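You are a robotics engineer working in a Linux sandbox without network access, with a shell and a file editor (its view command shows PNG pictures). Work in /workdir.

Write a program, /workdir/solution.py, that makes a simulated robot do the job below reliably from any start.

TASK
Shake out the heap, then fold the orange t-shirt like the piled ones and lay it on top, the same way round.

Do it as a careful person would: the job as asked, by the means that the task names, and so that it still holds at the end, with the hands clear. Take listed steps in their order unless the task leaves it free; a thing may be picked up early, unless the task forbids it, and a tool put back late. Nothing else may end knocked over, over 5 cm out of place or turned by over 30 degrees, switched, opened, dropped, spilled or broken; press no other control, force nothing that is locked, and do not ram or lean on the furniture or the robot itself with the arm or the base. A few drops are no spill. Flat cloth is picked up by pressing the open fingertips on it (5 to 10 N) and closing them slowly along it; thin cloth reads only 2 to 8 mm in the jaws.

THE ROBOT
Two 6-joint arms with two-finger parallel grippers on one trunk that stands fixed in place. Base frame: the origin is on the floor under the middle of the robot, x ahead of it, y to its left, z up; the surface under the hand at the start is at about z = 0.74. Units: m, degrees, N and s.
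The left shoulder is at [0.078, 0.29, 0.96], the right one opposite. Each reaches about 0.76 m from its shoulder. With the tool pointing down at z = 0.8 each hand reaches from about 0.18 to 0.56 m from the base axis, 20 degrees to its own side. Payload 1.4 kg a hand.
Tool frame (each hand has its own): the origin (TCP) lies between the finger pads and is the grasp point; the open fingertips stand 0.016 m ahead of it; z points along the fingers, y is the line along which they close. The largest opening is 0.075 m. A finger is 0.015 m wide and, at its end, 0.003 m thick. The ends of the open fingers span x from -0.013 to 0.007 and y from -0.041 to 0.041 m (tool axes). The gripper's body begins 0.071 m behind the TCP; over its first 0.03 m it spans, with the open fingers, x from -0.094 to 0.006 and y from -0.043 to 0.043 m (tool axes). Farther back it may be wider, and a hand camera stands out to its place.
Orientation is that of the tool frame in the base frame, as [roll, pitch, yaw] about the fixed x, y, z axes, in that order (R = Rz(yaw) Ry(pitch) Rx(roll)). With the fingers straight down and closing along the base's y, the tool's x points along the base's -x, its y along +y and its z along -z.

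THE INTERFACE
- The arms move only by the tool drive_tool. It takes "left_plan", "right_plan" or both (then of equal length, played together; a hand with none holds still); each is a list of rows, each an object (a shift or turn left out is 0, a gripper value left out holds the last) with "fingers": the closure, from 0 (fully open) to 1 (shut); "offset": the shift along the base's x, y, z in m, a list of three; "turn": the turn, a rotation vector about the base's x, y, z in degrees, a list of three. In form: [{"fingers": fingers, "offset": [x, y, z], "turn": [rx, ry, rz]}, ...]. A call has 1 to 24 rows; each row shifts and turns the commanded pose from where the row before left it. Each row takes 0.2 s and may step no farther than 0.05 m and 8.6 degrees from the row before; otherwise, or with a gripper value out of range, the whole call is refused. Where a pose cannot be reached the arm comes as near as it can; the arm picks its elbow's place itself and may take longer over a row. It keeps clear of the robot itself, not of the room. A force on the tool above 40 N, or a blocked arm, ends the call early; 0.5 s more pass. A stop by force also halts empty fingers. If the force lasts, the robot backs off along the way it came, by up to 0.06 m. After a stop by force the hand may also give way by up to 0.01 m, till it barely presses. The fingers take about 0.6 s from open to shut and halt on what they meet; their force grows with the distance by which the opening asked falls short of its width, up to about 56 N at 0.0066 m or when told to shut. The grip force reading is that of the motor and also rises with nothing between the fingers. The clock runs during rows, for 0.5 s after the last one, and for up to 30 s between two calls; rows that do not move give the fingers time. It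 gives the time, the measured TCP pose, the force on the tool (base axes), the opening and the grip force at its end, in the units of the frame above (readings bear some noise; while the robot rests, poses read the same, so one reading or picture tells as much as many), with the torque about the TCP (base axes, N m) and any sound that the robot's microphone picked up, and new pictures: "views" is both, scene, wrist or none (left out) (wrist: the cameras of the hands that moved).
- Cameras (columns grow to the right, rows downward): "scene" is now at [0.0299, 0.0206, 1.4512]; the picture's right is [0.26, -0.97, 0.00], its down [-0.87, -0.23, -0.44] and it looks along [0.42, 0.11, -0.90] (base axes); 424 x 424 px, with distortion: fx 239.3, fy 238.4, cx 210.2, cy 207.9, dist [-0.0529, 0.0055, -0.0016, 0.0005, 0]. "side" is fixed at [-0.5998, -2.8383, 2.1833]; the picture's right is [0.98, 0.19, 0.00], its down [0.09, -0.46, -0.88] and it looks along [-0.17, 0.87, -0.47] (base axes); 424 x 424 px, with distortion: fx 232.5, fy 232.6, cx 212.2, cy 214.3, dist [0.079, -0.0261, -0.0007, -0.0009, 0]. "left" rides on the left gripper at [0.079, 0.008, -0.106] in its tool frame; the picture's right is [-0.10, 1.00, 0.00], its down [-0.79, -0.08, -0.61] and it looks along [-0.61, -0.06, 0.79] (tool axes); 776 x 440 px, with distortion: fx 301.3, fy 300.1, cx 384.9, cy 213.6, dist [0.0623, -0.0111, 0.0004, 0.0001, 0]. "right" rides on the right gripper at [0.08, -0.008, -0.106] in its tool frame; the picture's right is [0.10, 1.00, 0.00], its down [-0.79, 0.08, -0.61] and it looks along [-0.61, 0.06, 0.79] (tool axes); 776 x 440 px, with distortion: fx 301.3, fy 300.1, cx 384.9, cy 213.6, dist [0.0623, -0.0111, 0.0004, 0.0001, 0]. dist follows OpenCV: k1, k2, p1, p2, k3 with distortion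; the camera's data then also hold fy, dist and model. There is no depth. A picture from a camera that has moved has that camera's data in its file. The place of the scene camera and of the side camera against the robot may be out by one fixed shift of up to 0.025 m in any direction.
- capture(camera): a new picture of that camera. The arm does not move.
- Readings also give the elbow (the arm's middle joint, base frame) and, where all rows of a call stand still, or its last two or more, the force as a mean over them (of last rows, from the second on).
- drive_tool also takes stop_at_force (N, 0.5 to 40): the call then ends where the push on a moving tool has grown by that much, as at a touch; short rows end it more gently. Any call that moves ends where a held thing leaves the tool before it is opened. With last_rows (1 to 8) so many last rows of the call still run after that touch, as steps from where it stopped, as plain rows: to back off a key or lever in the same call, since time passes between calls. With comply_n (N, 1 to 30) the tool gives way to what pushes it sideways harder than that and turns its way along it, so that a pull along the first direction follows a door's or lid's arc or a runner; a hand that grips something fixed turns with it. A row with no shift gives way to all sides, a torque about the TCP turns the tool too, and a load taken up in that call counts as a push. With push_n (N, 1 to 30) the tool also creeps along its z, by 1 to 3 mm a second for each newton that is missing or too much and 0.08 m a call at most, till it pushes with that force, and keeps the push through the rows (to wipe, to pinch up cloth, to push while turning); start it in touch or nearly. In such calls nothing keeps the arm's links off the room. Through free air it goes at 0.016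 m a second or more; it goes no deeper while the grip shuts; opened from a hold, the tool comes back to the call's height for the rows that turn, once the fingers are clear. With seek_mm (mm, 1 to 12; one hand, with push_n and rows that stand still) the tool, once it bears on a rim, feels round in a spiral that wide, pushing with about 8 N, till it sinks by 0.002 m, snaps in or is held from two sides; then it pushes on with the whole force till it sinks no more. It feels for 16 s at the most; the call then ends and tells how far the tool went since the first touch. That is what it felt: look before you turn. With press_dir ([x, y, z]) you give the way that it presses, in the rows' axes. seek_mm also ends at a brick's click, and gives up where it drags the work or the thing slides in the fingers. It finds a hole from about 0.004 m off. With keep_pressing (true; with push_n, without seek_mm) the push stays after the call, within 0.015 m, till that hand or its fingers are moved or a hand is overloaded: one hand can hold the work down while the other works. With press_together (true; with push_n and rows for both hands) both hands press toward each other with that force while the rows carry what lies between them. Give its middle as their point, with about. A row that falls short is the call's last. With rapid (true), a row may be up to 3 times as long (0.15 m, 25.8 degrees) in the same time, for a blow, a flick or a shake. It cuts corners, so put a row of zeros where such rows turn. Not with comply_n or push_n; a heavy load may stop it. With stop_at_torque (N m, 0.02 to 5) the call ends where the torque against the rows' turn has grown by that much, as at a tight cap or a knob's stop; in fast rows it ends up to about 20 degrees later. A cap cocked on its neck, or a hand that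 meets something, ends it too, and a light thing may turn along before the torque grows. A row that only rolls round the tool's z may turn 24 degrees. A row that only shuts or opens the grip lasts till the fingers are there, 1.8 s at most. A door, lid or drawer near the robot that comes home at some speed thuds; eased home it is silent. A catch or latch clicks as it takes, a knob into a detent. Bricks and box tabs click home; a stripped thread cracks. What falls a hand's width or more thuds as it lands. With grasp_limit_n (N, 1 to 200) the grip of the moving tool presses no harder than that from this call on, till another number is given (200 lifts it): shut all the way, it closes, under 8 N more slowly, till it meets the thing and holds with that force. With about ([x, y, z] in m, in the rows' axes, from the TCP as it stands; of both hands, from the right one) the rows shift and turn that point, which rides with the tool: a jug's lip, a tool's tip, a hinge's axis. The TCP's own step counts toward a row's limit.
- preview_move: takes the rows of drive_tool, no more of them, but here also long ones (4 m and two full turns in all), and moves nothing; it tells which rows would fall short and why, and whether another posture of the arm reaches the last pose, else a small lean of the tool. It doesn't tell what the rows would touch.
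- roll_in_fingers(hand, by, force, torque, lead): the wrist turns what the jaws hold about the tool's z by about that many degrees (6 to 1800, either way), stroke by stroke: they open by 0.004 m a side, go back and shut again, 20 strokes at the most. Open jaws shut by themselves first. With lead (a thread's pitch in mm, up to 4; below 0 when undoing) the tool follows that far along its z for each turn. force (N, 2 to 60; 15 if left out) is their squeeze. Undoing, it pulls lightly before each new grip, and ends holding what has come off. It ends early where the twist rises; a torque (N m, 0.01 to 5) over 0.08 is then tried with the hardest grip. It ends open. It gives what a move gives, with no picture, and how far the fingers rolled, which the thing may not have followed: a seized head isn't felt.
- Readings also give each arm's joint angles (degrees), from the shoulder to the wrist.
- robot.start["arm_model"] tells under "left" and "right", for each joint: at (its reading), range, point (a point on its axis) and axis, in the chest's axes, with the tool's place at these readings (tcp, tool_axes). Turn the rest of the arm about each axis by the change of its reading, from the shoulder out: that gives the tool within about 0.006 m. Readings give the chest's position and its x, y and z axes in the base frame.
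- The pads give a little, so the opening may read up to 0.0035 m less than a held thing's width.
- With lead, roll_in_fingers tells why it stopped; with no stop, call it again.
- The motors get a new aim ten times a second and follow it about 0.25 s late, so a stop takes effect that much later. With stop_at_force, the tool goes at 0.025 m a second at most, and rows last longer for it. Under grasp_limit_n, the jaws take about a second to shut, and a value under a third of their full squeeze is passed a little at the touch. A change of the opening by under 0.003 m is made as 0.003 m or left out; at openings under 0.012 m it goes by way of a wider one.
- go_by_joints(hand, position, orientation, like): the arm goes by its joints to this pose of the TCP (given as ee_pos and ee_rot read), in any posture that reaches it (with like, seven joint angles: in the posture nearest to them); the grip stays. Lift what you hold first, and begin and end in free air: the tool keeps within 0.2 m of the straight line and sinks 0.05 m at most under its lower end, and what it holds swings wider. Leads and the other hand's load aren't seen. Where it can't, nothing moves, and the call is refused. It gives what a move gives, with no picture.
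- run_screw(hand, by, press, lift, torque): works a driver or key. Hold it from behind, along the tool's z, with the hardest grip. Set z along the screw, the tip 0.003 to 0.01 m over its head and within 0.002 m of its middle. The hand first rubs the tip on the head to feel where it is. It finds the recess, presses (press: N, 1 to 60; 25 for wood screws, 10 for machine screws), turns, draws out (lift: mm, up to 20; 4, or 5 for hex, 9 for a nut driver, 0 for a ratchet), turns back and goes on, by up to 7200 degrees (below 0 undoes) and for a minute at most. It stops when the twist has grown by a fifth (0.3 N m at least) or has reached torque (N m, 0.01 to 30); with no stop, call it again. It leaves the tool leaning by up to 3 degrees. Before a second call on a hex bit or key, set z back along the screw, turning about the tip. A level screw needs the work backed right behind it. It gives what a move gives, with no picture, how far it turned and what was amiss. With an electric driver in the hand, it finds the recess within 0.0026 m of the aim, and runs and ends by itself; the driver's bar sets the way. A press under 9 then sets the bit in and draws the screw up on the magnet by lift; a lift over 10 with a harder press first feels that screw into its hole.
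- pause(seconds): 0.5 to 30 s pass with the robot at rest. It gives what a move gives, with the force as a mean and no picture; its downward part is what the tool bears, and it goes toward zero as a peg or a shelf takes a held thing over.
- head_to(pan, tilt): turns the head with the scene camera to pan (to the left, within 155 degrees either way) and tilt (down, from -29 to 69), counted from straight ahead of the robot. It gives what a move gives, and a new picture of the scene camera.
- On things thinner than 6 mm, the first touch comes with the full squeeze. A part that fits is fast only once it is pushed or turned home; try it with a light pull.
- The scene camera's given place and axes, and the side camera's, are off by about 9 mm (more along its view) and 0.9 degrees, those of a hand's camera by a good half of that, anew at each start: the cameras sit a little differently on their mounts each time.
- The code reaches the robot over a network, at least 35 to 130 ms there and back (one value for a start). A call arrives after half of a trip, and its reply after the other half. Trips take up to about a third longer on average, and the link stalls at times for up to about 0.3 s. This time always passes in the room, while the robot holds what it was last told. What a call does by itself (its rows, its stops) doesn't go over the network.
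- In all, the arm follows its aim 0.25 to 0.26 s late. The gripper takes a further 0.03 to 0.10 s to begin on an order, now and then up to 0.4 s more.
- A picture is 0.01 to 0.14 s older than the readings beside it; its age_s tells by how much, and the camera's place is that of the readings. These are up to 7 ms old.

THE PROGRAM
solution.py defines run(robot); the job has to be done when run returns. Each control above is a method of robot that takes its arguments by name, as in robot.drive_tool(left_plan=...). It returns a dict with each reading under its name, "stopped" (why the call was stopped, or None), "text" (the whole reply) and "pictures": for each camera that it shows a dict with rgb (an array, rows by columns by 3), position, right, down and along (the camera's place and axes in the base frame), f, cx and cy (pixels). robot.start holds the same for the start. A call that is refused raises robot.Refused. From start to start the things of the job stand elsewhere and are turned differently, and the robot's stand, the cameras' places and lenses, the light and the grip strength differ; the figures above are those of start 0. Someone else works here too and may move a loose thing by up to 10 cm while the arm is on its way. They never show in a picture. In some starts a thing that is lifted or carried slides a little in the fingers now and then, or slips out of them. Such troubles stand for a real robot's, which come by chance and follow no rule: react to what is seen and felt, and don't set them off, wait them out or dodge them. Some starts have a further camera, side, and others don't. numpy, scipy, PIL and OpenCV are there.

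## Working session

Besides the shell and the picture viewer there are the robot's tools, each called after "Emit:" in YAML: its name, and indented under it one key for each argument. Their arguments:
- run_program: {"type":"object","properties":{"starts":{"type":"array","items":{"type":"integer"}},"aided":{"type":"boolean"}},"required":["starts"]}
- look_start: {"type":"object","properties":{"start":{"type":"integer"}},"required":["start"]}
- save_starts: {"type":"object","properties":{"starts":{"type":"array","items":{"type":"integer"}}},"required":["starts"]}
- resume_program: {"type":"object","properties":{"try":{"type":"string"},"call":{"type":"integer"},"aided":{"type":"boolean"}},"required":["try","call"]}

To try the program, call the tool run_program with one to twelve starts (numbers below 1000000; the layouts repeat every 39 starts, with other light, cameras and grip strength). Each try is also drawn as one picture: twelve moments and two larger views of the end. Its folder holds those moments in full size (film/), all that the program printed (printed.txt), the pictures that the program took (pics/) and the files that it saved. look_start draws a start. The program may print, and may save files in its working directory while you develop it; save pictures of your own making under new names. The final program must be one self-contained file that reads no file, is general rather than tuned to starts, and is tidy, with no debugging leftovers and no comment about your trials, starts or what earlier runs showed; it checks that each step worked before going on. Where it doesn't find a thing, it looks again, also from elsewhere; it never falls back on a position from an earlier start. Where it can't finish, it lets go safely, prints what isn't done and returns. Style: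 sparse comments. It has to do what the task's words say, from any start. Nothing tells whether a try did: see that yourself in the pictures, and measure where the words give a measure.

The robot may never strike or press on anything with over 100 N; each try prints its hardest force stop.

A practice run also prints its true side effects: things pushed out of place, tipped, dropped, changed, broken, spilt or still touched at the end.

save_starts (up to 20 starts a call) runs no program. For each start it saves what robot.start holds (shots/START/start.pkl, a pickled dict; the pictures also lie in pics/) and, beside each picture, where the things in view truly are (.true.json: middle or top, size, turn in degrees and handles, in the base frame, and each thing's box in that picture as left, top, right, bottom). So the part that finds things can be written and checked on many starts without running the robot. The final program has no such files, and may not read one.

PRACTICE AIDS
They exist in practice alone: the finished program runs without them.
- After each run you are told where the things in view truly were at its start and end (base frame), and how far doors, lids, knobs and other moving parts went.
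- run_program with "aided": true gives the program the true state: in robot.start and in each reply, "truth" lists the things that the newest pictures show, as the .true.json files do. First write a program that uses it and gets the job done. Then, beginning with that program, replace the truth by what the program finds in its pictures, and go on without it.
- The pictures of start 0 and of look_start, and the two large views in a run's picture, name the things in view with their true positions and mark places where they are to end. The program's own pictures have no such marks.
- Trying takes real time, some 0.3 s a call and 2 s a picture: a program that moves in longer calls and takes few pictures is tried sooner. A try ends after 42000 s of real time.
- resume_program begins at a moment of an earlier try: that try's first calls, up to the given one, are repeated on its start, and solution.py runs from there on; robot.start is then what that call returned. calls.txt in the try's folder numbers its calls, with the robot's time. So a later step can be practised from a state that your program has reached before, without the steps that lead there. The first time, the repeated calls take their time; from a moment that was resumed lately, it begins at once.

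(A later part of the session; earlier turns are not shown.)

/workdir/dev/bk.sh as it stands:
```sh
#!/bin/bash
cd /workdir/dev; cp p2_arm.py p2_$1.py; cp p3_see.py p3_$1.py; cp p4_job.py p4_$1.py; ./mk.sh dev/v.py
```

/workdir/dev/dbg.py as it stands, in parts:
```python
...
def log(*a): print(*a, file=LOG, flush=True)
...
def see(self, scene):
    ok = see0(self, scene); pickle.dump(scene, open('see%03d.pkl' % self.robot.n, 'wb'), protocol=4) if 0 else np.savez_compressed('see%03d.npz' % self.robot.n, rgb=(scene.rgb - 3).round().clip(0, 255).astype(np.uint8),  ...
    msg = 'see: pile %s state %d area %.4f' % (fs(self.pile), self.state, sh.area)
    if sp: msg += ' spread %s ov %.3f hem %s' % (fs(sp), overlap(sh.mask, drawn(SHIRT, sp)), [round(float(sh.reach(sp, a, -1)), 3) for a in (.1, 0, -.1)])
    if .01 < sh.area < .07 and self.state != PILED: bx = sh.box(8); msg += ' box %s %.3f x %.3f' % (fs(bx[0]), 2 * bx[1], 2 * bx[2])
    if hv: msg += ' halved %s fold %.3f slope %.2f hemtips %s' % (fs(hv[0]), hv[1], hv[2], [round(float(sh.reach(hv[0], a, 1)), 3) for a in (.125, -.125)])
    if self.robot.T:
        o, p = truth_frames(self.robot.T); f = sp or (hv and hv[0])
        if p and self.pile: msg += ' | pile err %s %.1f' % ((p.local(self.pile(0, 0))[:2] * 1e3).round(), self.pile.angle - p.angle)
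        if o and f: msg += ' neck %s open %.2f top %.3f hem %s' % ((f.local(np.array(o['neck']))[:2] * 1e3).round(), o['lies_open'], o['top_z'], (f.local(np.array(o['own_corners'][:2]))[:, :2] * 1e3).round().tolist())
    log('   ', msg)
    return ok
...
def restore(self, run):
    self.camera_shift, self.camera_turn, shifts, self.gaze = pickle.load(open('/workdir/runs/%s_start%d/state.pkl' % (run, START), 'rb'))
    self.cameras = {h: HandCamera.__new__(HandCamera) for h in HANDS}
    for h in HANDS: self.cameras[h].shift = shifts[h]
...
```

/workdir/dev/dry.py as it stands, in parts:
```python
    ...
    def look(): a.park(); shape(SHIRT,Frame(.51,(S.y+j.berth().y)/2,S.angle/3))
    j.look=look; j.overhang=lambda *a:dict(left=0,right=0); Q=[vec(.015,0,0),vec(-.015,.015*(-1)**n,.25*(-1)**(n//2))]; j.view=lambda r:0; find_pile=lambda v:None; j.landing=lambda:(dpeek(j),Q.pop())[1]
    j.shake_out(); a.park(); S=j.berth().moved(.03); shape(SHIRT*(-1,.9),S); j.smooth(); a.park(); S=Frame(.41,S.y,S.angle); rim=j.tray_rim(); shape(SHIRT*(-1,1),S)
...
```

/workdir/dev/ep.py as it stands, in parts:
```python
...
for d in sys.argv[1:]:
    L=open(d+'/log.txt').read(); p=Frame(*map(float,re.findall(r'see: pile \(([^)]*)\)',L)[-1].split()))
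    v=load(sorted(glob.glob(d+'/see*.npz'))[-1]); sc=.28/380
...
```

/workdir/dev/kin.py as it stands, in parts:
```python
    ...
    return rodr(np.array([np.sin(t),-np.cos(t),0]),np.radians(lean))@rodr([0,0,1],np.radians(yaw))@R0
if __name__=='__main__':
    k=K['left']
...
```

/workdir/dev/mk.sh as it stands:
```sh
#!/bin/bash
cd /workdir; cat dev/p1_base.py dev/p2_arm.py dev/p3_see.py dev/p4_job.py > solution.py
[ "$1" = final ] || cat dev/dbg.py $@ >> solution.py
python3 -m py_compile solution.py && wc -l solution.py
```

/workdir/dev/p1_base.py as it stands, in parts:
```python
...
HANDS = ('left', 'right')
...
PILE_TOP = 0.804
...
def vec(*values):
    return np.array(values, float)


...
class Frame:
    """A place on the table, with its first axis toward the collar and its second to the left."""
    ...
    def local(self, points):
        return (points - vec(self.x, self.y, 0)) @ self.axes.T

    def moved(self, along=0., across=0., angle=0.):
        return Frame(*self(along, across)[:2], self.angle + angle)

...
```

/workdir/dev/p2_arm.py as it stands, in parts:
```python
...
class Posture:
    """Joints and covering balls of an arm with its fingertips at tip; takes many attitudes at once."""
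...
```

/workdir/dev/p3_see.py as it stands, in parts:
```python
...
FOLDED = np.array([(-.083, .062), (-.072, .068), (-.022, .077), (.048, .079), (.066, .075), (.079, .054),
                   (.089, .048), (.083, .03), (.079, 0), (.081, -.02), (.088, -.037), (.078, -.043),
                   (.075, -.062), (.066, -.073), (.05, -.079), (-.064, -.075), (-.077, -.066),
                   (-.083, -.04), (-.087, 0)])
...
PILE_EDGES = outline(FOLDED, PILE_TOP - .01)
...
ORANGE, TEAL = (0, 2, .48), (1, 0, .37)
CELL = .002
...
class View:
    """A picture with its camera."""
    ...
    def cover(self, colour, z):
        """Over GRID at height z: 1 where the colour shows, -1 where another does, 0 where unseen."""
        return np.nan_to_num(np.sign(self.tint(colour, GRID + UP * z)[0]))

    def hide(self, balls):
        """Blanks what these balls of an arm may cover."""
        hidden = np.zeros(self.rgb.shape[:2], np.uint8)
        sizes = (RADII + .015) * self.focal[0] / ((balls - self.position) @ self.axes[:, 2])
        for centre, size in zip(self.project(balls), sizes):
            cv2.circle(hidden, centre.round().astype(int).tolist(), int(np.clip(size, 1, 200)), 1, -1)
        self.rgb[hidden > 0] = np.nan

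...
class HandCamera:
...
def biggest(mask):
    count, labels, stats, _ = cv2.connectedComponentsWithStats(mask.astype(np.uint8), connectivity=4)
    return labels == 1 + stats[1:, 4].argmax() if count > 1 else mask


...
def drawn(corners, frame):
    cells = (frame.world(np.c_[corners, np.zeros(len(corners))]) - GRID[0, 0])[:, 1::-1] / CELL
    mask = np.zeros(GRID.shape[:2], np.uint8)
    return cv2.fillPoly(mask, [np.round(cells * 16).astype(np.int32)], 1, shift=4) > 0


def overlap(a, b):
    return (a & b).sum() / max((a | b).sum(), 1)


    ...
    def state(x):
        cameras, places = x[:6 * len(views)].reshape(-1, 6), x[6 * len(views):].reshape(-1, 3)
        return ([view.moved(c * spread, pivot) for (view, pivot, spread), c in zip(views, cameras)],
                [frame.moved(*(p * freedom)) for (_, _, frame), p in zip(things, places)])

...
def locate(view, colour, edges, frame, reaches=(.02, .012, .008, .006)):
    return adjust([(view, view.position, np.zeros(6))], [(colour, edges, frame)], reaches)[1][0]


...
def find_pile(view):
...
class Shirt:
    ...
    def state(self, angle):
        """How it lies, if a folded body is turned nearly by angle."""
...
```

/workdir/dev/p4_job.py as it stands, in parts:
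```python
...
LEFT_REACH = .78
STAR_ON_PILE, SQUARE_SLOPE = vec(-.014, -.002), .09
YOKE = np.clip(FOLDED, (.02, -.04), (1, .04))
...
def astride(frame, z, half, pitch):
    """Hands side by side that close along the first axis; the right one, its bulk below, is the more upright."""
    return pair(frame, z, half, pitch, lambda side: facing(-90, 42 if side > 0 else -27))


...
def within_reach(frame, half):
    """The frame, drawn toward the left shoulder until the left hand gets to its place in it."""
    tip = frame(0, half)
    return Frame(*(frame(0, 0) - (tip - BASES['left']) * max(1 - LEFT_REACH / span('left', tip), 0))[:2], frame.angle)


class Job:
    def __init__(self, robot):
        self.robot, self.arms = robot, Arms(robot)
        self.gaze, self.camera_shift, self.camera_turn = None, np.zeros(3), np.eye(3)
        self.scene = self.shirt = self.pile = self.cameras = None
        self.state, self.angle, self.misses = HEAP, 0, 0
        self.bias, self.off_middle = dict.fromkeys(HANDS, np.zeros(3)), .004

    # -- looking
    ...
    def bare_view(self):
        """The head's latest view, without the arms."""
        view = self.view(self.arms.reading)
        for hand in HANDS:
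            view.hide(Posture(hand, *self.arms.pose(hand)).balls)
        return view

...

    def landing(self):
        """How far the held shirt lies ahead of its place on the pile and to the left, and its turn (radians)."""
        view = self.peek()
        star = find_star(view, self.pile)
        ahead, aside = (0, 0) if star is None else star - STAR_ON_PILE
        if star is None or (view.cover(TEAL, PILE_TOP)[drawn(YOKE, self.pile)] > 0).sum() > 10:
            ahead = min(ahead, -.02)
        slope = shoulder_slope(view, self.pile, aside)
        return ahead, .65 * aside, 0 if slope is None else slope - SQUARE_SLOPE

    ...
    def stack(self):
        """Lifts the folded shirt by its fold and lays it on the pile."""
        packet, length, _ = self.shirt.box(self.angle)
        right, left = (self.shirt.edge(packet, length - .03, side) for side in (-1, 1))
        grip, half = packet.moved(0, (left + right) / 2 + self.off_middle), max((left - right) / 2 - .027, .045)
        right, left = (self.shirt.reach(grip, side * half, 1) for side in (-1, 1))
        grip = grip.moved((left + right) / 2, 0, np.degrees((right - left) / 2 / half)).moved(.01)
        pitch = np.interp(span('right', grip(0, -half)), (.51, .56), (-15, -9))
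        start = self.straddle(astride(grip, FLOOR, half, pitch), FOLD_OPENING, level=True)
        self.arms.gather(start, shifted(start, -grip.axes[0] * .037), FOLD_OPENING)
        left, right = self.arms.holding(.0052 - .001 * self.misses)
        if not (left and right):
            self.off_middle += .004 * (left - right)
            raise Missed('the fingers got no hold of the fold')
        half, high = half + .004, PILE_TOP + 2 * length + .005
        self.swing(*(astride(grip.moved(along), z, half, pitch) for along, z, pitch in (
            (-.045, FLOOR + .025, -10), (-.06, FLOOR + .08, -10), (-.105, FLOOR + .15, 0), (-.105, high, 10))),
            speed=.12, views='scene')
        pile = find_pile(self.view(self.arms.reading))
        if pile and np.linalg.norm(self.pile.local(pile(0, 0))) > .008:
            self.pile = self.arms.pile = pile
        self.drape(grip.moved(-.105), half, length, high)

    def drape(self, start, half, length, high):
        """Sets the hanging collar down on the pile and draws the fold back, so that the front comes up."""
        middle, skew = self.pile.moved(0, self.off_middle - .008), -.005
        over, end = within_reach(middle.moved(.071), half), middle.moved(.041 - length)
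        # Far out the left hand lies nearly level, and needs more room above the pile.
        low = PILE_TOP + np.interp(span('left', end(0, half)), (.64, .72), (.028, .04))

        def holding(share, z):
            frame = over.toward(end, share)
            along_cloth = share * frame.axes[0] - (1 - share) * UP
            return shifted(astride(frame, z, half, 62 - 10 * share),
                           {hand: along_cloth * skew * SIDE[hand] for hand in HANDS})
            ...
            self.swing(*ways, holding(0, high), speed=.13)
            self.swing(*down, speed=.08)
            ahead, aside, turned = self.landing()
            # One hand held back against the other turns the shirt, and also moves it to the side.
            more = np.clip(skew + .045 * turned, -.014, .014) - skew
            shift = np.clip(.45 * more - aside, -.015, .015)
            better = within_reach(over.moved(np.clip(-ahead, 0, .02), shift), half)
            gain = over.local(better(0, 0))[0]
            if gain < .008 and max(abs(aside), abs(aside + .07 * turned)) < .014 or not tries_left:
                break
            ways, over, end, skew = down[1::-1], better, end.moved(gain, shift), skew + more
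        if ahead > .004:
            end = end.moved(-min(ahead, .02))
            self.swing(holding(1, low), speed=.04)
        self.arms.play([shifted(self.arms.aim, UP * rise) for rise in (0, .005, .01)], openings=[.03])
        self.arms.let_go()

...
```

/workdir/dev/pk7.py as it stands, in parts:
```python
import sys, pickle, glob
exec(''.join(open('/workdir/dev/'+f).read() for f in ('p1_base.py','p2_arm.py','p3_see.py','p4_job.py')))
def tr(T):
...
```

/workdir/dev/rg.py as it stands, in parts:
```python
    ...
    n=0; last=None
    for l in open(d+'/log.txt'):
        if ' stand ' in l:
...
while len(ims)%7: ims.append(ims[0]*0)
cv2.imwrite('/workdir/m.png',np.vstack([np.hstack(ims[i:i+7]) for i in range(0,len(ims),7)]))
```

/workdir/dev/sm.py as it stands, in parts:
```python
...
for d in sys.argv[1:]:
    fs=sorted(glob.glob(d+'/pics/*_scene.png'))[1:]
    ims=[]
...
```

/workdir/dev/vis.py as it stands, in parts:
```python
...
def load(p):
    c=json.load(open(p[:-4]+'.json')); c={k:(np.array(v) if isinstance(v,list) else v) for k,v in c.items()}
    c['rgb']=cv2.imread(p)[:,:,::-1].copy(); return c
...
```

```bash
cd /workdir; cat > dev/rf.py <<'EOF'
# rf.py dirs : the head's picture while the packet hangs, and the pile found in it
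import sys,re,glob,json,pickle
exec(''.join(open('/workdir/dev/'+f).read() for f in ('p1_base.py','p2_arm.py','p3_see.py','p4_job.py')))
def carried(d):
    L=open(d+'/log.txt').read().split('\n'); i=max(k for k,l in enumerate(L) if re.match(r'\d+ stack>swing>carry',l))
    n=sum(1 for l in L[i:] if re.match(r'\d+ (stack>(drape>)?swing>carry|look |closeup>park)',l))
    f=sorted(glob.glob(d+'/pics/*_scene.png'))[-n]; p=json.load(open(f[:-3]+'json')); p['rgb']=cv2.imread(f)[:,:,::-1]
    sh,tu,_,_=pickle.load(open(d+'/state.pkl','rb')); v=View(p); v.position,v.axes=v.position+sh,v.axes@tu
    pile=Frame(*map(float,re.findall(r'see: pile \(([^)]*)\)','\n'.join(L[:i]))[-1].split()))
    return v,pile,p['rgb']
if __name__=='__main__':
  ims=[]
  for d in sys.argv[1:]:
    v,pile,rgb=carried(d); q=find_pile(v); cover=v.cover(TEAL,PILE_TOP-.01)>0; top=biggest(cover)
    print(d[5:],'None' if q is None else ((pile.local(q(0,0))[:2]*1e3).round(),round(q.angle-pile.angle)),'area %.4f'%(top.sum()*CELL**2),'beyond',(top&~drawn(1.15*FOLDED,pile)).sum(),(top&~drawn(1.1*FOLDED,pile)).sum(),'ov %.3f'%overlap(top,drawn(FOLDED,pile)),'' if q is None else '%.3f'%overlap(top,drawn(FOLDED,q)))
    im=np.ascontiguousarray(rgb[110:330,140:400]); cv2.putText(im,d.split('start')[-1],(3,15),0,.5,(255,255,0),1); ims.append(im)
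  while len(ims)%6: ims.append(ims[0]*0)
  cv2.imwrite('/workdir/m.png',np.vstack([np.hstack(ims[i:i+6]) for i in range(0,len(ims),6)])[:,:,::-1])
EOF
python3 dev/rf.py runs/06[23]_start*
```

```text
062_start237 (array([-0., -0.]), 1) area 0.0242 beyond 0 0 ov 0.937 0.940
062_start246 (array([0., 0.]), 0) area 0.0246 beyond 0 0 ov 0.966 0.967
062_start274 (array([1., 1.]), -1) area 0.0242 beyond 0 0 ov 0.927 0.920
062_start277 (array([-1.,  0.]), 0) area 0.0266 beyond 0 9 ov 0.937 0.933
062_start281 (array([0., 1.]), 0) area 0.0234 beyond 0 0 ov 0.931 0.930
062_start284 (array([-1., -0.]), 0) area 0.0261 beyond 0 6 ov 0.953 0.948
062_start286 (array([ 0., -1.]), 0) area 0.0253 beyond 0 0 ov 0.957 0.961
062_start290 (array([ 0., -0.]), 0) area 0.0235 beyond 0 0 ov 0.937 0.936
062_start296 (array([ 1., -1.]), -1) area 0.0240 beyond 0 0 ov 0.935 0.938
062_start302 (array([0., 1.]), 0) area 0.0257 beyond 0 0 ov 0.958 0.955
062_start303 (array([0., 0.]), 0) area 0.0252 beyond 0 0 ov 0.954 0.957
062_start304 (array([-0.,  1.]), 0) area 0.0225 beyond 0 0 ov 0.886 0.894
063_start248 (array([ 1., -5.]), -1) area 0.0235 beyond 0 0 ov 0.919 0.877
063_start303 (array([0., 1.]), 0) area 0.0253 beyond 0 0 ov 0.953 0.956
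063_start304 (array([ 0., -0.]), 0) area 0.0224 beyond 0 0 ov 0.890 0.886
063_start312 (array([-2.,  1.]), 1) area 0.0239 beyond 0 0 ov 0.939 0.933
063_start314 (array([-0.,  1.]), 0) area 0.0247 beyond 0 0 ov 0.961 0.963
063_start315 (array([0., 0.]), 0) area 0.0238 beyond 0 0 ov 0.947 0.944
063_start317 (array([-0., -0.]), 0) area 0.0251 beyond 0 0 ov 0.963 0.960
063_start318 (array([ 0., -0.]), 0) area 0.0250 beyond 0 0 ov 0.960 0.958
063_start319 (array([ 1., 20.]), -9) area 0.0216 beyond 0 0 ov 0.852 0.811
063_start322 (array([-1.,  1.]), 0) area 0.0257 beyond 0 0 ov 0.962 0.960
063_start323 (array([3., 3.]), -8) area 0.0187 beyond 0 0 ov 0.739 0.736
063_start324 (array([ 0., -1.]), 0) area 0.0239 beyond 0 0 ov 0.945 0.949
```

View /workdir/m.png

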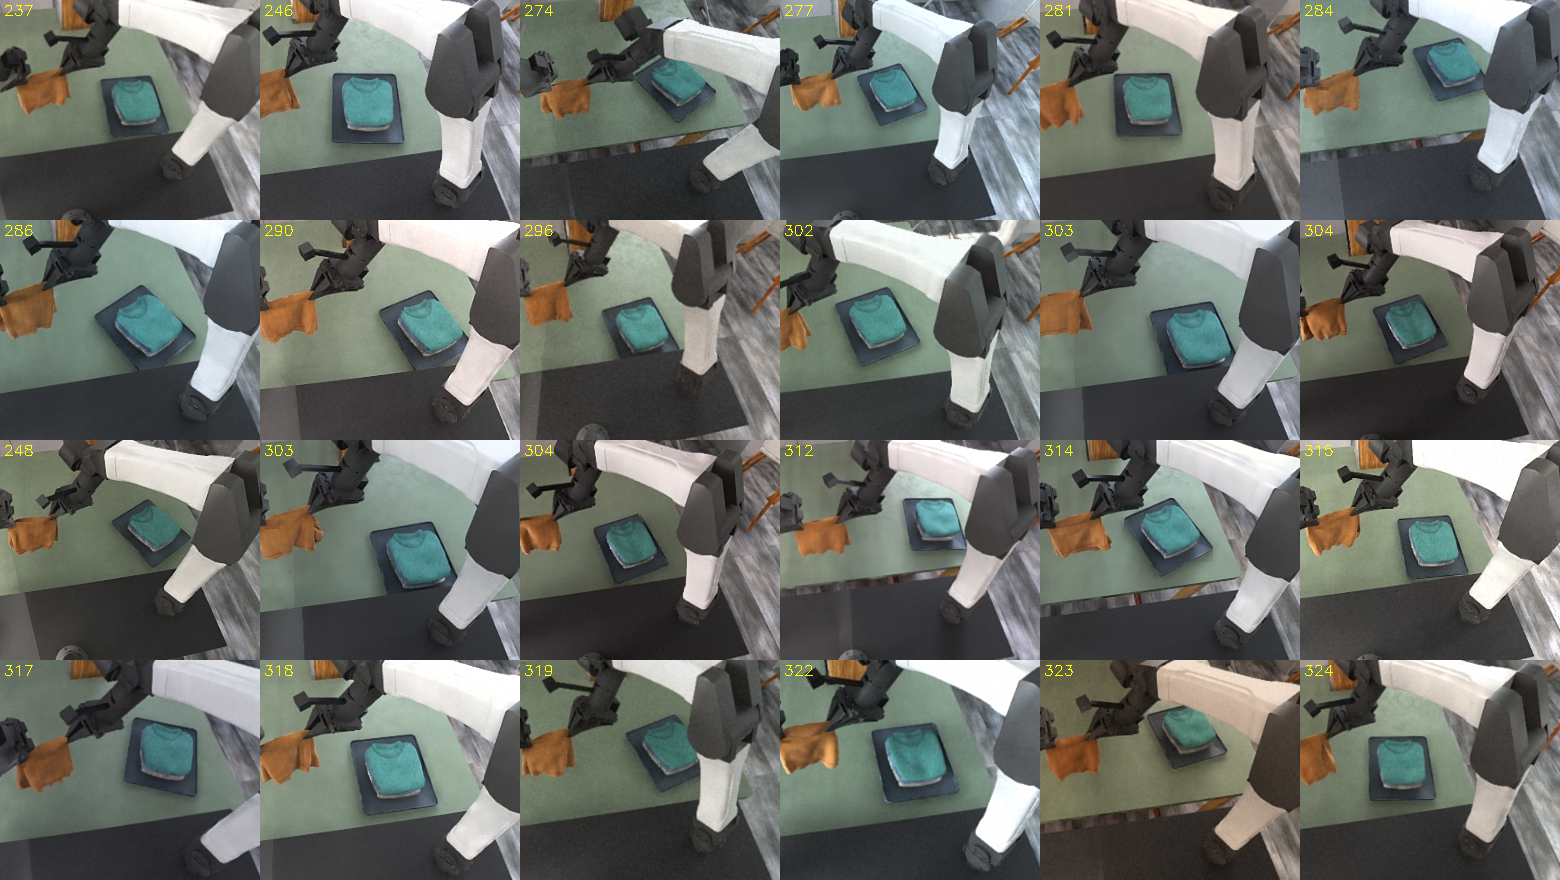

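```bash
cd /workdir; python3 - <<'EOF'
p='dev/p4_job.py'; s=open(p).read()
s=s.replace('''        pile = find_pile(self.view(self.arms.reading))
        if pile and np.linalg.norm(self.pile.local(pile(0, 0))) > .008:
            self.pile = self.arms.pile = pile
''','''        self.track_pile()
''')
s=s.replace('''    def landing(self):
''','''    def track_pile(self):
        """Follows the pile if the head's latest view, in which an arm may hide a part of it, shows it elsewhere."""
        view = self.view(self.arms.reading)
        pile, top = find_pile(view), biggest(view.cover(TEAL, PILE_TOP - .01) > 0)
        if pile:
            pile = locate(self.bare_view(), TEAL, PILE_EDGES, pile, (.03, .02, .012, .008))
            if overlap(top, drawn(FOLDED, pile)) > overlap(top, drawn(FOLDED, self.pile)) + .05:
                self.pile = self.arms.pile = pile

    def landing(self):
''')
s=s.replace("vec(-.014, -.002), .09","vec(-.011, -.002), .08")
s=s.replace("within_reach(middle.moved(.071), half), middle.moved(.041 - length)","within_reach(middle.moved(.074), half), middle.moved(.044 - length)")
s=s.replace("abs(aside + .07 * turned)) < .014","abs(aside + .07 * turned)) < .013")
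s=s.replace('''        if ahead > .004:
            end = end.moved(-min(ahead, .02))''','''        if ahead > .008:
            end = end.moved(-min(.6 * ahead, .02))''')
s=s.replace("self.off_middle - .008), -.005","self.off_middle - .008), -.004")
s=s.replace("np.zeros(3)), .004\n","np.zeros(3)), .003\n")
open(p,'w').write(s)
EOF
cat > /tmp/t.py <<'EOF'
import sys; sys.path.insert(0,'/workdir/dev')
from rf import *
for d in sys.argv[1:]:
    v,pile,rgb=carried(d); L=open(d+'/log.txt').read().split('\n'); l=[l for l in L if re.match(r'\d+ stack>swing>carry',l)][-1]
    tips=[np.array(x.split(),float) for x in re.findall(r'\| [lr] \[([^\]]*)\]',l)]; dv=tips[0]-tips[1]
    fr=Frame(*((tips[0]+tips[1])/2)[:2],np.degrees(np.arctan2(-dv[0],dv[1]))); poses=astride(fr,tips[0][2],.045,10)
    q=find_pile(v); b=copy.deepcopy(v)
    for h in HANDS: b.hide(Posture(h,*poses[h]).balls)
    q2=locate(b,TEAL,PILE_EDGES,q,(.03,.02,.012,.008)); top=biggest(v.cover(TEAL,PILE_TOP-.01)>0)
    print(d[5:],(pile.local(q2(0,0))[:2]*1e3).round(),round(q2.angle-pile.angle),'%.3f'%(overlap(top,drawn(FOLDED,q2))-overlap(top,drawn(FOLDED,pile))))
EOF
python3 /tmp/t.py runs/063_start{248,319,323,312,317} runs/062_start{274,290,284}; python3 dev/dry.py 3 11
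```

```text
063_start248 [ 1. -0.] -1 0.001
063_start319 [ 1. 18.] -10 -0.033
063_start323 [3. 3.] -8 -0.003
063_start312 [-1.  1.] 3 -0.003
063_start317 [-0. -0.] 0 -0.002
062_start274 [2. 1.] 0 -0.001
062_start290 [ 0. -1.] 0 -0.006
062_start284 [-1.  6.] -3 -0.048Traceback (most recent call last):
  File "/workdir/dev/dry.py", line 63, in <module>
    j.fold_hem(); a.park(); shape(np.c_[(-SHIRT[:,0]).clip(-1,.045),SHIRT[:,1].clip(-.075,.075)],S); j.stack(); a.park(); j.pat(); a.park()
                                                                                                     ~~~~~~~^^
  File "<string>", line 1201, in stack
  File "<string>", line 940, in track_pile
AttributeError: 'int' object has no attribute 'cover'
```

```bash
cd /workdir; python3 - <<'EOF'
p='dev/p4_job.py'; s=open(p).read()
s=s.replace('''        if pile:
            pile = locate(self.bare_view(), TEAL, PILE_EDGES, pile, (.03, .02, .012, .008))
            if overlap(top, drawn(FOLDED, pile)) > overlap(top, drawn(FOLDED, self.pile)) + .05:
                self.pile = self.arms.pile = pile
''','''        if pile and overlap(top, drawn(FOLDED, pile)) > overlap(top, drawn(FOLDED, self.pile)) + .05:
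            self.pile = self.arms.pile = pile
''')
open(p,'w').write(s)
p='dev/dry.py'; s=open(p).read()
s=s.replace("j.view=lambda r:0;","j.track_pile=lambda:0;")
open(p,'w').write(s)
EOF
python3 dev/dry.py 3 11; dev/bk.sh 064; dev/mk.sh final; awk 'length>120{print FILENAME": "FNR}' solution.py; python3 -m pyflakes solution.py 2>&1 | head; python3 - <<'EOF'
import ast,re
s=open('/workdir/solution.py').read(); t=ast.parse(s)
names=[n.name for n in ast.walk(t) if isinstance(n,(ast.FunctionDef,ast.ClassDef))]+re.findall(r'\b[A-Z][A-Z_]{2,}\b',s)+['copy','suppress','binary_fill_holes','distance_transform_edt','least_squares','cdist','theilslopes']
print([n for n in set(names) if len(re.findall(r'\b'+n+r'\b',s))<2])
EOF
grep -n "open(\|print(\|truth\|#" solution.py
```

```text
3 t 200 {}
11 t 200 {}
1430 solution.py
1307 solution.py
python3.13: No module named pyflakes
['TM_CCORR', 'CHAIN_APPROX_NONE', 'INTER_LINEAR', '__call__', 'RETR_EXTERNAL']
79:# ---------------------------------------------------------------- arms
88:# Balls round a hand (tool axes from the fingertips, and radius), which must clear the trunk's front beam.
187:        if level:  # the fingertips must meet the table before the gripper's body does
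381:# ---------------------------------------------------------------- sight
398:# The shirt's frame has its origin in the star on the chest.
413:# A colour is its strong channel, its weak one and the least log ratio of the two.
418:# The ways in which the shirt can lie.
635:        # The smaller its outline, the more layers it has and the higher its edges lie.
777:# ---------------------------------------------------------------- the job
853:    # -- looking
877:        # What looks more folded than one step can have made it is a heap.
921:            if ray[2] > -.6:  # a grazing view of a thick edge tells no distance
972:    # -- handling
1054:    # -- the steps
1206:        # Far out the left hand lies nearly level, and needs more room above the pile.
1221:            # One hand held back against the other turns the shirt, and also moves it to the side.
1247:    # -- the whole
1307:        print('Not done:', flaw)
```

Emit:
run_program:
  starts: [32,33,34,35,36,37,38,405,406,408,410,416]

```text
start 32: the program ran to its end; ended at 269 s after 106 calls; force stops 0; side effects: none; picture: runs/064_start32/film.png
truly, at the start (base frame, m): orange baby t-shirt middle [0.428, 0.046, 0.742], its own corners (two of the hem, then the upper outer ends) [[0.211, 0.111, 0.742], [0.303, -0.142, 0.744], [0.582, -0.12, 0.743], [0.439, 0.273, 0.743]], the middle of its top edge [0.58, 0.101, 0.742], 100% lying open; folded teal t-shirt middle [0.352, -0.393, 0.794], turned -81.0 degrees; folded blue t-shirt middle [0.356, -0.386, 0.774], turned -80.0 degrees; folded cream t-shirt middle [0.354, -0.39, 0.754], turned -81.0 degrees; clothes tray middle [0.353, -0.392, 0.746], turned -81.0 degrees
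truly, at the end (base frame, m): orange baby t-shirt middle [0.35, -0.383, 0.817], its own corners (two of the hem, then the upper outer ends) [[0.395, -0.365, 0.814], [0.396, -0.416, 0.81], [0.367, -0.365, 0.821], [0.381, -0.316, 0.815]], the middle of its top edge [0.446, -0.361, 0.791], 29% lying open; folded teal t-shirt middle [0.352, -0.393, 0.794], turned -81.0 degrees; folded blue t-shirt middle [0.356, -0.386, 0.774], turned -80.0 degrees; folded cream t-shirt middle [0.354, -0.39, 0.754], turned -81.0 degrees; clothes tray middle [0.353, -0.392, 0.746], turned -81.0 degrees

start 33: the program ran to its end; ended at 288 s after 115 calls; force stops 0; side effects: none; picture: runs/064_start33/film.png
truly, at the start (base frame, m): orange baby t-shirt middle [0.385, 0.068, 0.742], its own corners (two of the hem, then the upper outer ends) [[0.234, 0.237, 0.742], [0.18, -0.027, 0.744], [0.43, -0.154, 0.743], [0.513, 0.256, 0.743]], the middle of its top edge [0.543, 0.036, 0.742], 100% lying open; folded teal t-shirt middle [0.299, -0.385, 0.794], turned -90.0 degrees; folded blue t-shirt middle [0.303, -0.383, 0.774], turned -89.0 degrees; folded cream t-shirt middle [0.299, -0.387, 0.754], turned -91.0 degrees; clothes tray middle [0.3, -0.384, 0.746], turned -90.0 degrees
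truly, at the end (base frame, m): orange baby t-shirt middle [0.287, -0.376, 0.819], its own corners (two of the hem, then the upper outer ends) [[0.348, -0.365, 0.813], [0.346, -0.381, 0.813], [0.293, -0.363, 0.829], [0.294, -0.341, 0.818]], the middle of its top edge [0.383, -0.369, 0.806], 27% lying open; folded teal t-shirt middle [0.298, -0.385, 0.794], turned -90.0 degrees; folded blue t-shirt middle [0.303, -0.383, 0.774], turned -89.0 degrees; folded cream t-shirt middle [0.299, -0.387, 0.754], turned -91.0 degrees; clothes tray middle [0.3, -0.384, 0.746], turned -90.0 degrees

start 34: the program ran to its end; ended at 266 s after 104 calls; force stops 0; side effects: none; picture: runs/064_start34/film.png
truly, at the start (base frame, m): orange baby t-shirt middle [0.371, 0.065, 0.742], its own corners (two of the hem, then the upper outer ends) [[0.182, 0.191, 0.742], [0.195, -0.078, 0.744], [0.468, -0.14, 0.743], [0.448, 0.278, 0.743]], the middle of its top edge [0.531, 0.073, 0.742], 100% lying open; folded teal t-shirt middle [0.328, -0.349, 0.794], turned -81.0 degrees; folded blue t-shirt middle [0.332, -0.342, 0.774], turned -81.0 degrees; folded cream t-shirt middle [0.33, -0.345, 0.754], turned -82.0 degrees; clothes tray middle [0.328, -0.348, 0.746], turned -81.0 degrees
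truly, at the end (base frame, m): orange baby t-shirt middle [0.327, -0.346, 0.819], its own corners (two of the hem, then the upper outer ends) [[0.386, -0.33, 0.811], [0.382, -0.388, 0.811], [0.348, -0.308, 0.834], [0.343, -0.347, 0.816]], the middle of its top edge [0.419, -0.35, 0.804], 28% lying open; folded teal t-shirt middle [0.328, -0.349, 0.794], turned -81.0 degrees; folded blue t-shirt middle [0.332, -0.342, 0.774], turned -81.0 degrees; folded cream t-shirt middle [0.33, -0.345, 0.754], turned -82.0 degrees; clothes tray middle [0.328, -0.348, 0.746], turned -81.0 degrees

start 35: the program ran to its end; ended at 319 s after 122 calls; force stops 0; side effects: none; picture: runs/064_start35/film.png
truly, at the start (base frame, m): orange baby t-shirt middle [0.383, 0.26, 0.742], its own corners (two of the hem, then the upper outer ends) [[0.196, 0.389, 0.742], [0.205, 0.12, 0.744], [0.477, 0.054, 0.743], [0.463, 0.472, 0.743]], the middle of its top edge [0.543, 0.265, 0.742], 100% lying open; folded teal t-shirt middle [0.398, -0.169, 0.794], turned -84.0 degrees; folded blue t-shirt middle [0.403, -0.163, 0.774], turned -83.0 degrees; folded cream t-shirt middle [0.401, -0.168, 0.754], turned -85.0 degrees; clothes tray middle [0.399, -0.168, 0.746], turned -84.0 degrees
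truly, at the end (base frame, m): orange baby t-shirt middle [0.391, -0.168, 0.819], its own corners (two of the hem, then the upper outer ends) [[0.408, -0.125, 0.807], [0.465, -0.234, 0.809], [0.414, -0.117, 0.824], [0.401, -0.143, 0.811]], the middle of its top edge [0.492, -0.162, 0.798], 29% lying open

start 36: the program ran to its end; ended at 265 s after 105 calls; force stops 0; side effects: none; picture: runs/064_start36/film.png
truly, at the start (base frame, m): orange baby t-shirt middle [0.428, 0.245, 0.742], its own corners (two of the hem, then the upper outer ends) [[0.261, 0.398, 0.742], [0.233, 0.13, 0.744], [0.494, 0.028, 0.743], [0.537, 0.444, 0.743]], the middle of its top edge [0.588, 0.228, 0.742], 100% lying open; folded teal t-shirt middle [0.412, -0.208, 0.794], turned -59.0 degrees; folded blue t-shirt middle [0.413, -0.206, 0.774], turned -59.0 degrees; folded cream t-shirt middle [0.412, -0.21, 0.754], turned -60.0 degrees; clothes tray middle [0.412, -0.207, 0.746], turned -59.0 degrees
truly, at the end (base frame, m): orange baby t-shirt middle [0.413, -0.221, 0.818], its own corners (two of the hem, then the upper outer ends) [[0.449, -0.181, 0.806], [0.465, -0.23, 0.809], [0.419, -0.206, 0.826], [0.431, -0.201, 0.816]], the middle of its top edge [0.501, -0.181, 0.796], 30% lying open

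start 37: the program ran to its end; ended at 252 s after 104 calls; force stops 0; side effects: none; picture: runs/064_start37/film.png
truly, at the start (base frame, m): orange baby t-shirt middle [0.428, 0.211, 0.742], its own corners (two of the hem, then the upper outer ends) [[0.247, 0.348, 0.742], [0.244, 0.079, 0.744], [0.513, 0.001, 0.743], [0.518, 0.419, 0.743]], the middle of its top edge [0.588, 0.209, 0.742], 100% lying open; folded teal t-shirt middle [0.434, -0.241, 0.794], turned -88.0 degrees; folded blue t-shirt middle [0.439, -0.238, 0.774], turned -87.0 degrees; folded cream t-shirt middle [0.436, -0.242, 0.754], turned -88.0 degrees; clothes tray middle [0.435, -0.241, 0.746], turned -88.0 degrees
truly, at the end (base frame, m): orange baby t-shirt middle [0.432, -0.241, 0.816], its own corners (two of the hem, then the upper outer ends) [[0.477, -0.236, 0.811], [0.478, -0.272, 0.815], [0.467, -0.204, 0.822], [0.492, -0.252, 0.806]], the middle of its top edge [0.528, -0.216, 0.795], 31% lying open

start 38: the program ran to its end; ended at 263 s after 110 calls; force stops 0; side effects: none; picture: runs/064_start38/film.png
truly, at the start (base frame, m): orange baby t-shirt middle [0.462, 0.041, 0.742], its own corners (two of the hem, then the upper outer ends) [[0.275, 0.17, 0.742], [0.284, -0.099, 0.744], [0.556, -0.165, 0.743], [0.543, 0.253, 0.743]], the middle of its top edge [0.622, 0.046, 0.742], 100% lying open; folded teal t-shirt middle [0.374, -0.368, 0.794], turned -89.0 degrees; folded blue t-shirt middle [0.379, -0.366, 0.774], turned -89.0 degrees; folded cream t-shirt middle [0.375, -0.37, 0.754], turned -90.0 degrees; clothes tray middle [0.375, -0.367, 0.746], turned -89.0 degrees
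truly, at the end (base frame, m): orange baby t-shirt middle [0.4, -0.357, 0.819], its own corners (two of the hem, then the upper outer ends) [[0.471, -0.37, 0.817], [0.46, -0.351, 0.806], [0.41, -0.331, 0.836], [0.401, -0.329, 0.817]], the middle of its top edge [0.48, -0.329, 0.804], 26% lying open; folded teal t-shirt middle [0.374, -0.368, 0.794], turned -89.0 degrees; folded blue t-shirt middle [0.379, -0.366, 0.774], turned -89.0 degrees; folded cream t-shirt middle [0.375, -0.37, 0.754], turned -90.0 degrees; clothes tray middle [0.375, -0.367, 0.746], turned -89.0 degrees
Not done: the shirt sticks out beyond the pile
Not done: the shirt does not cover the pile

start 405: the program ran to its end; ended at 276 s after 113 calls; force stops 0; side effects: none; picture: runs/064_start405/film.png
truly, at the start (base frame, m): orange baby t-shirt middle [0.39, 0.091, 0.742], its own corners (two of the hem, then the upper outer ends) [[0.213, 0.232, 0.742], [0.203, -0.037, 0.744], [0.47, -0.121, 0.743], [0.485, 0.297, 0.743]], the middle of its top edge [0.55, 0.085, 0.742], 100% lying open; folded teal t-shirt middle [0.382, -0.28, 0.794], turned -111.0 degrees; folded blue t-shirt middle [0.384, -0.287, 0.774], turned -111.0 degrees; folded cream t-shirt middle [0.38, -0.288, 0.754], turned -112.0 degrees; clothes tray middle [0.383, -0.279, 0.746], turned -111.0 degrees
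truly, at the end (base frame, m): orange baby t-shirt middle [0.385, -0.283, 0.816], its own corners (two of the hem, then the upper outer ends) [[0.464, -0.253, 0.808], [0.411, -0.351, 0.808], [0.444, -0.276, 0.816], [0.425, -0.326, 0.805]], the middle of its top edge [0.467, -0.319, 0.794], 30% lying open; folded teal t-shirt middle [0.382, -0.279, 0.794], turned -112.0 degrees; folded blue t-shirt middle [0.384, -0.287, 0.774], turned -111.0 degrees; folded cream t-shirt middle [0.38, -0.288, 0.754], turned -112.0 degrees; clothes tray middle [0.383, -0.279, 0.746], turned -111.0 degrees

start 406: the program ran to its end; ended at 262 s after 105 calls; force stops 0; side effects: none; picture: runs/064_start406/film.png
truly, at the start (base frame, m): orange baby t-shirt middle [0.418, 0.196, 0.742], its own corners (two of the hem, then the upper outer ends) [[0.246, 0.343, 0.742], [0.228, 0.074, 0.744], [0.492, -0.019, 0.743], [0.52, 0.399, 0.743]], the middle of its top edge [0.579, 0.185, 0.742], 100% lying open; folded teal t-shirt middle [0.361, -0.213, 0.794], turned -105.0 degrees; folded blue t-shirt middle [0.363, -0.221, 0.774], turned -104.0 degrees; folded cream t-shirt middle [0.36, -0.223, 0.754], turned -106.0 degrees; clothes tray middle [0.362, -0.212, 0.746], turned -105.0 degrees
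truly, at the end (base frame, m): orange baby t-shirt middle [0.351, -0.214, 0.819], its own corners (two of the hem, then the upper outer ends) [[0.416, -0.236, 0.808], [0.395, -0.206, 0.815], [0.379, -0.191, 0.833], [0.357, -0.202, 0.818]], the middle of its top edge [0.446, -0.224, 0.806], 27% lying open

start 408: the program ran to its end; ended at 268 s after 107 calls; force stops 0; side effects: none; picture: runs/064_start408/film.png
truly, at the start (base frame, m): orange baby t-shirt middle [0.399, 0.163, 0.742], its own corners (two of the hem, then the upper outer ends) [[0.211, 0.289, 0.742], [0.225, 0.02, 0.744], [0.498, -0.041, 0.743], [0.476, 0.377, 0.743]], the middle of its top edge [0.56, 0.172, 0.742], 100% lying open; folded teal t-shirt middle [0.401, -0.278, 0.794], turned -81.0 degrees; folded blue t-shirt middle [0.406, -0.271, 0.774], turned -81.0 degrees; folded cream t-shirt middle [0.403, -0.274, 0.754], turned -82.0 degrees; clothes tray middle [0.402, -0.277, 0.746], turned -81.0 degrees
truly, at the end (base frame, m): orange baby t-shirt middle [0.41, -0.279, 0.818], its own corners (two of the hem, then the upper outer ends) [[0.481, -0.279, 0.81], [0.486, -0.3, 0.816], [0.421, -0.261, 0.833], [0.398, -0.25, 0.813]], the middle of its top edge [0.492, -0.268, 0.801], 26% lying open; folded teal t-shirt middle [0.401, -0.278, 0.794], turned -81.0 degrees; folded blue t-shirt middle [0.406, -0.271, 0.774], turned -81.0 degrees; folded cream t-shirt middle [0.403, -0.274, 0.754], turned -82.0 degrees; clothes tray middle [0.402, -0.277, 0.746], turned -81.0 degrees

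start 410: the program ran to its end; ended at 250 s after 100 calls; force stops 0; side effects: none; picture: runs/064_start410/film.png
truly, at the start (base frame, m): orange baby t-shirt middle [0.421, 0.1, 0.742], its own corners (two of the hem, then the upper outer ends) [[0.256, 0.254, 0.742], [0.226, -0.013, 0.744], [0.485, -0.118, 0.743], [0.532, 0.298, 0.743]], the middle of its top edge [0.581, 0.082, 0.742], 100% lying open; folded teal t-shirt middle [0.381, -0.333, 0.794], turned -94.0 degrees; folded blue t-shirt middle [0.384, -0.334, 0.774], turned -94.0 degrees; folded cream t-shirt middle [0.381, -0.338, 0.754], turned -95.0 degrees; clothes tray middle [0.382, -0.332, 0.746], turned -94.0 degrees
truly, at the end (base frame, m): orange baby t-shirt middle [0.375, -0.333, 0.818], its own corners (two of the hem, then the upper outer ends) [[0.44, -0.309, 0.812], [0.417, -0.398, 0.808], [0.407, -0.318, 0.825], [0.399, -0.337, 0.809]], the middle of its top edge [0.473, -0.337, 0.802], 30% lying open; folded teal t-shirt middle [0.381, -0.333, 0.794], turned -94.0 degrees; folded blue t-shirt middle [0.384, -0.334, 0.774], turned -94.0 degrees; folded cream t-shirt middle [0.381, -0.338, 0.754], turned -95.0 degrees; clothes tray middle [0.382, -0.332, 0.746], turned -94.0 degrees

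start 416: the program ran to its end; ended at 252 s after 102 calls; force stops 0; side effects: none; picture: runs/064_start416/film.png
truly, at the start (base frame, m): orange baby t-shirt middle [0.41, 0.04, 0.742], its own corners (two of the hem, then the upper outer ends) [[0.198, 0.119, 0.742], [0.273, -0.14, 0.744], [0.553, -0.137, 0.743], [0.437, 0.265, 0.743]], the middle of its top edge [0.565, 0.085, 0.742], 100% lying open; folded teal t-shirt middle [0.365, -0.405, 0.794], turned -103.0 degrees; folded blue t-shirt middle [0.368, -0.413, 0.774], turned -102.0 degrees; folded cream t-shirt middle [0.364, -0.416, 0.754], turned -104.0 degrees; clothes tray middle [0.366, -0.405, 0.746], turned -103.0 degrees
truly, at the end (base frame, m): orange baby t-shirt middle [0.374, -0.398, 0.818], its own corners (two of the hem, then the upper outer ends) [[0.439, -0.374, 0.815], [0.402, -0.468, 0.809], [0.399, -0.398, 0.82], [0.393, -0.4, 0.81]], the middle of its top edge [0.458, -0.423, 0.791], 30% lying open; folded teal t-shirt middle [0.365, -0.405, 0.794], turned -103.0 degrees; folded blue t-shirt middle [0.368, -0.413, 0.774], turned -102.0 degrees; folded cream t-shirt middle [0.364, -0.416, 0.754], turned -104.0 degrees; clothes tray middle [0.366, -0.405, 0.746], turned -103.0 degrees
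```

```bash
cd /workdir; ls runs | tail -15; ls runs/064_start38; ls runs/064_start38/pics; cat runs/064_start38/printed.txt; wc -l solution.py
```

```text
063_start322
063_start323
063_start324
064_start32
064_start33
064_start34
064_start35
064_start36
064_start37
064_start38
064_start405
064_start406
064_start408
064_start410
064_start416
calls.txt
film
film.png
pics
printed.txt
solution.py
000_left.json
000_left.png
000_right.json
000_right.png
000_scene.json
000_scene.png
000_side.json
000_side.png
002_scene.json
002_scene.png
003_left.json
003_left.png
003_right.json
003_right.png
007_scene.json
007_scene.png
011_left.json
011_left.png
011_right.json
011_right.png
011_scene.json
011_scene.png
012_left.json
012_left.png
012_right.json
012_right.png
012_scene.json
012_scene.png
014_left.json
014_left.png
014_right.json
014_right.png
017_left.json
017_left.png
017_right.json
017_right.png
030_scene.json
030_scene.png
041_scene.json
041_scene.png
045_left.json
045_left.png
045_right.json
045_right.png
045_scene.json
045_scene.png
047_left.json
047_left.png
047_right.json
047_right.png
050_left.json
050_left.png
050_right.json
050_right.png
053_scene.json
053_scene.png
054_scene.json
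054_scene.png
055_scene.json
055_scene.png
060_scene.json
060_scene.png
064_left.json
064_left.png
064_right.json
064_right.png
064_scene.json
064_scene.png
066_left.json
066_left.png
066_right.json
066_right.png
069_left.json
069_left.png
069_right.json
069_right.png
071_scene.json
071_scene.png
075_scene.json
075_scene.png
078_left.json
078_left.png
078_right.json
078_right.png
078_scene.json
078_scene.png
080_left.json
080_left.png
080_right.json
080_right.png
092_scene.json
092_scene.png
095_left.json
095_left.png
095_right.json
095_right.png
095_scene.json
095_scene.png
098_scene.json
098_scene.png
101_left.json
101_left.png
101_right.json
101_right.png
106_left.json
106_left.png
106_right.json
106_right.png
111_left.json
111_left.png
111_right.json
111_right.png
118_scene.json
118_scene.png
132_scene.json
132_scene.png
Not done: the shirt sticks out beyond the pile
Not done: the shirt does not cover the pile
1307 solution.py
```

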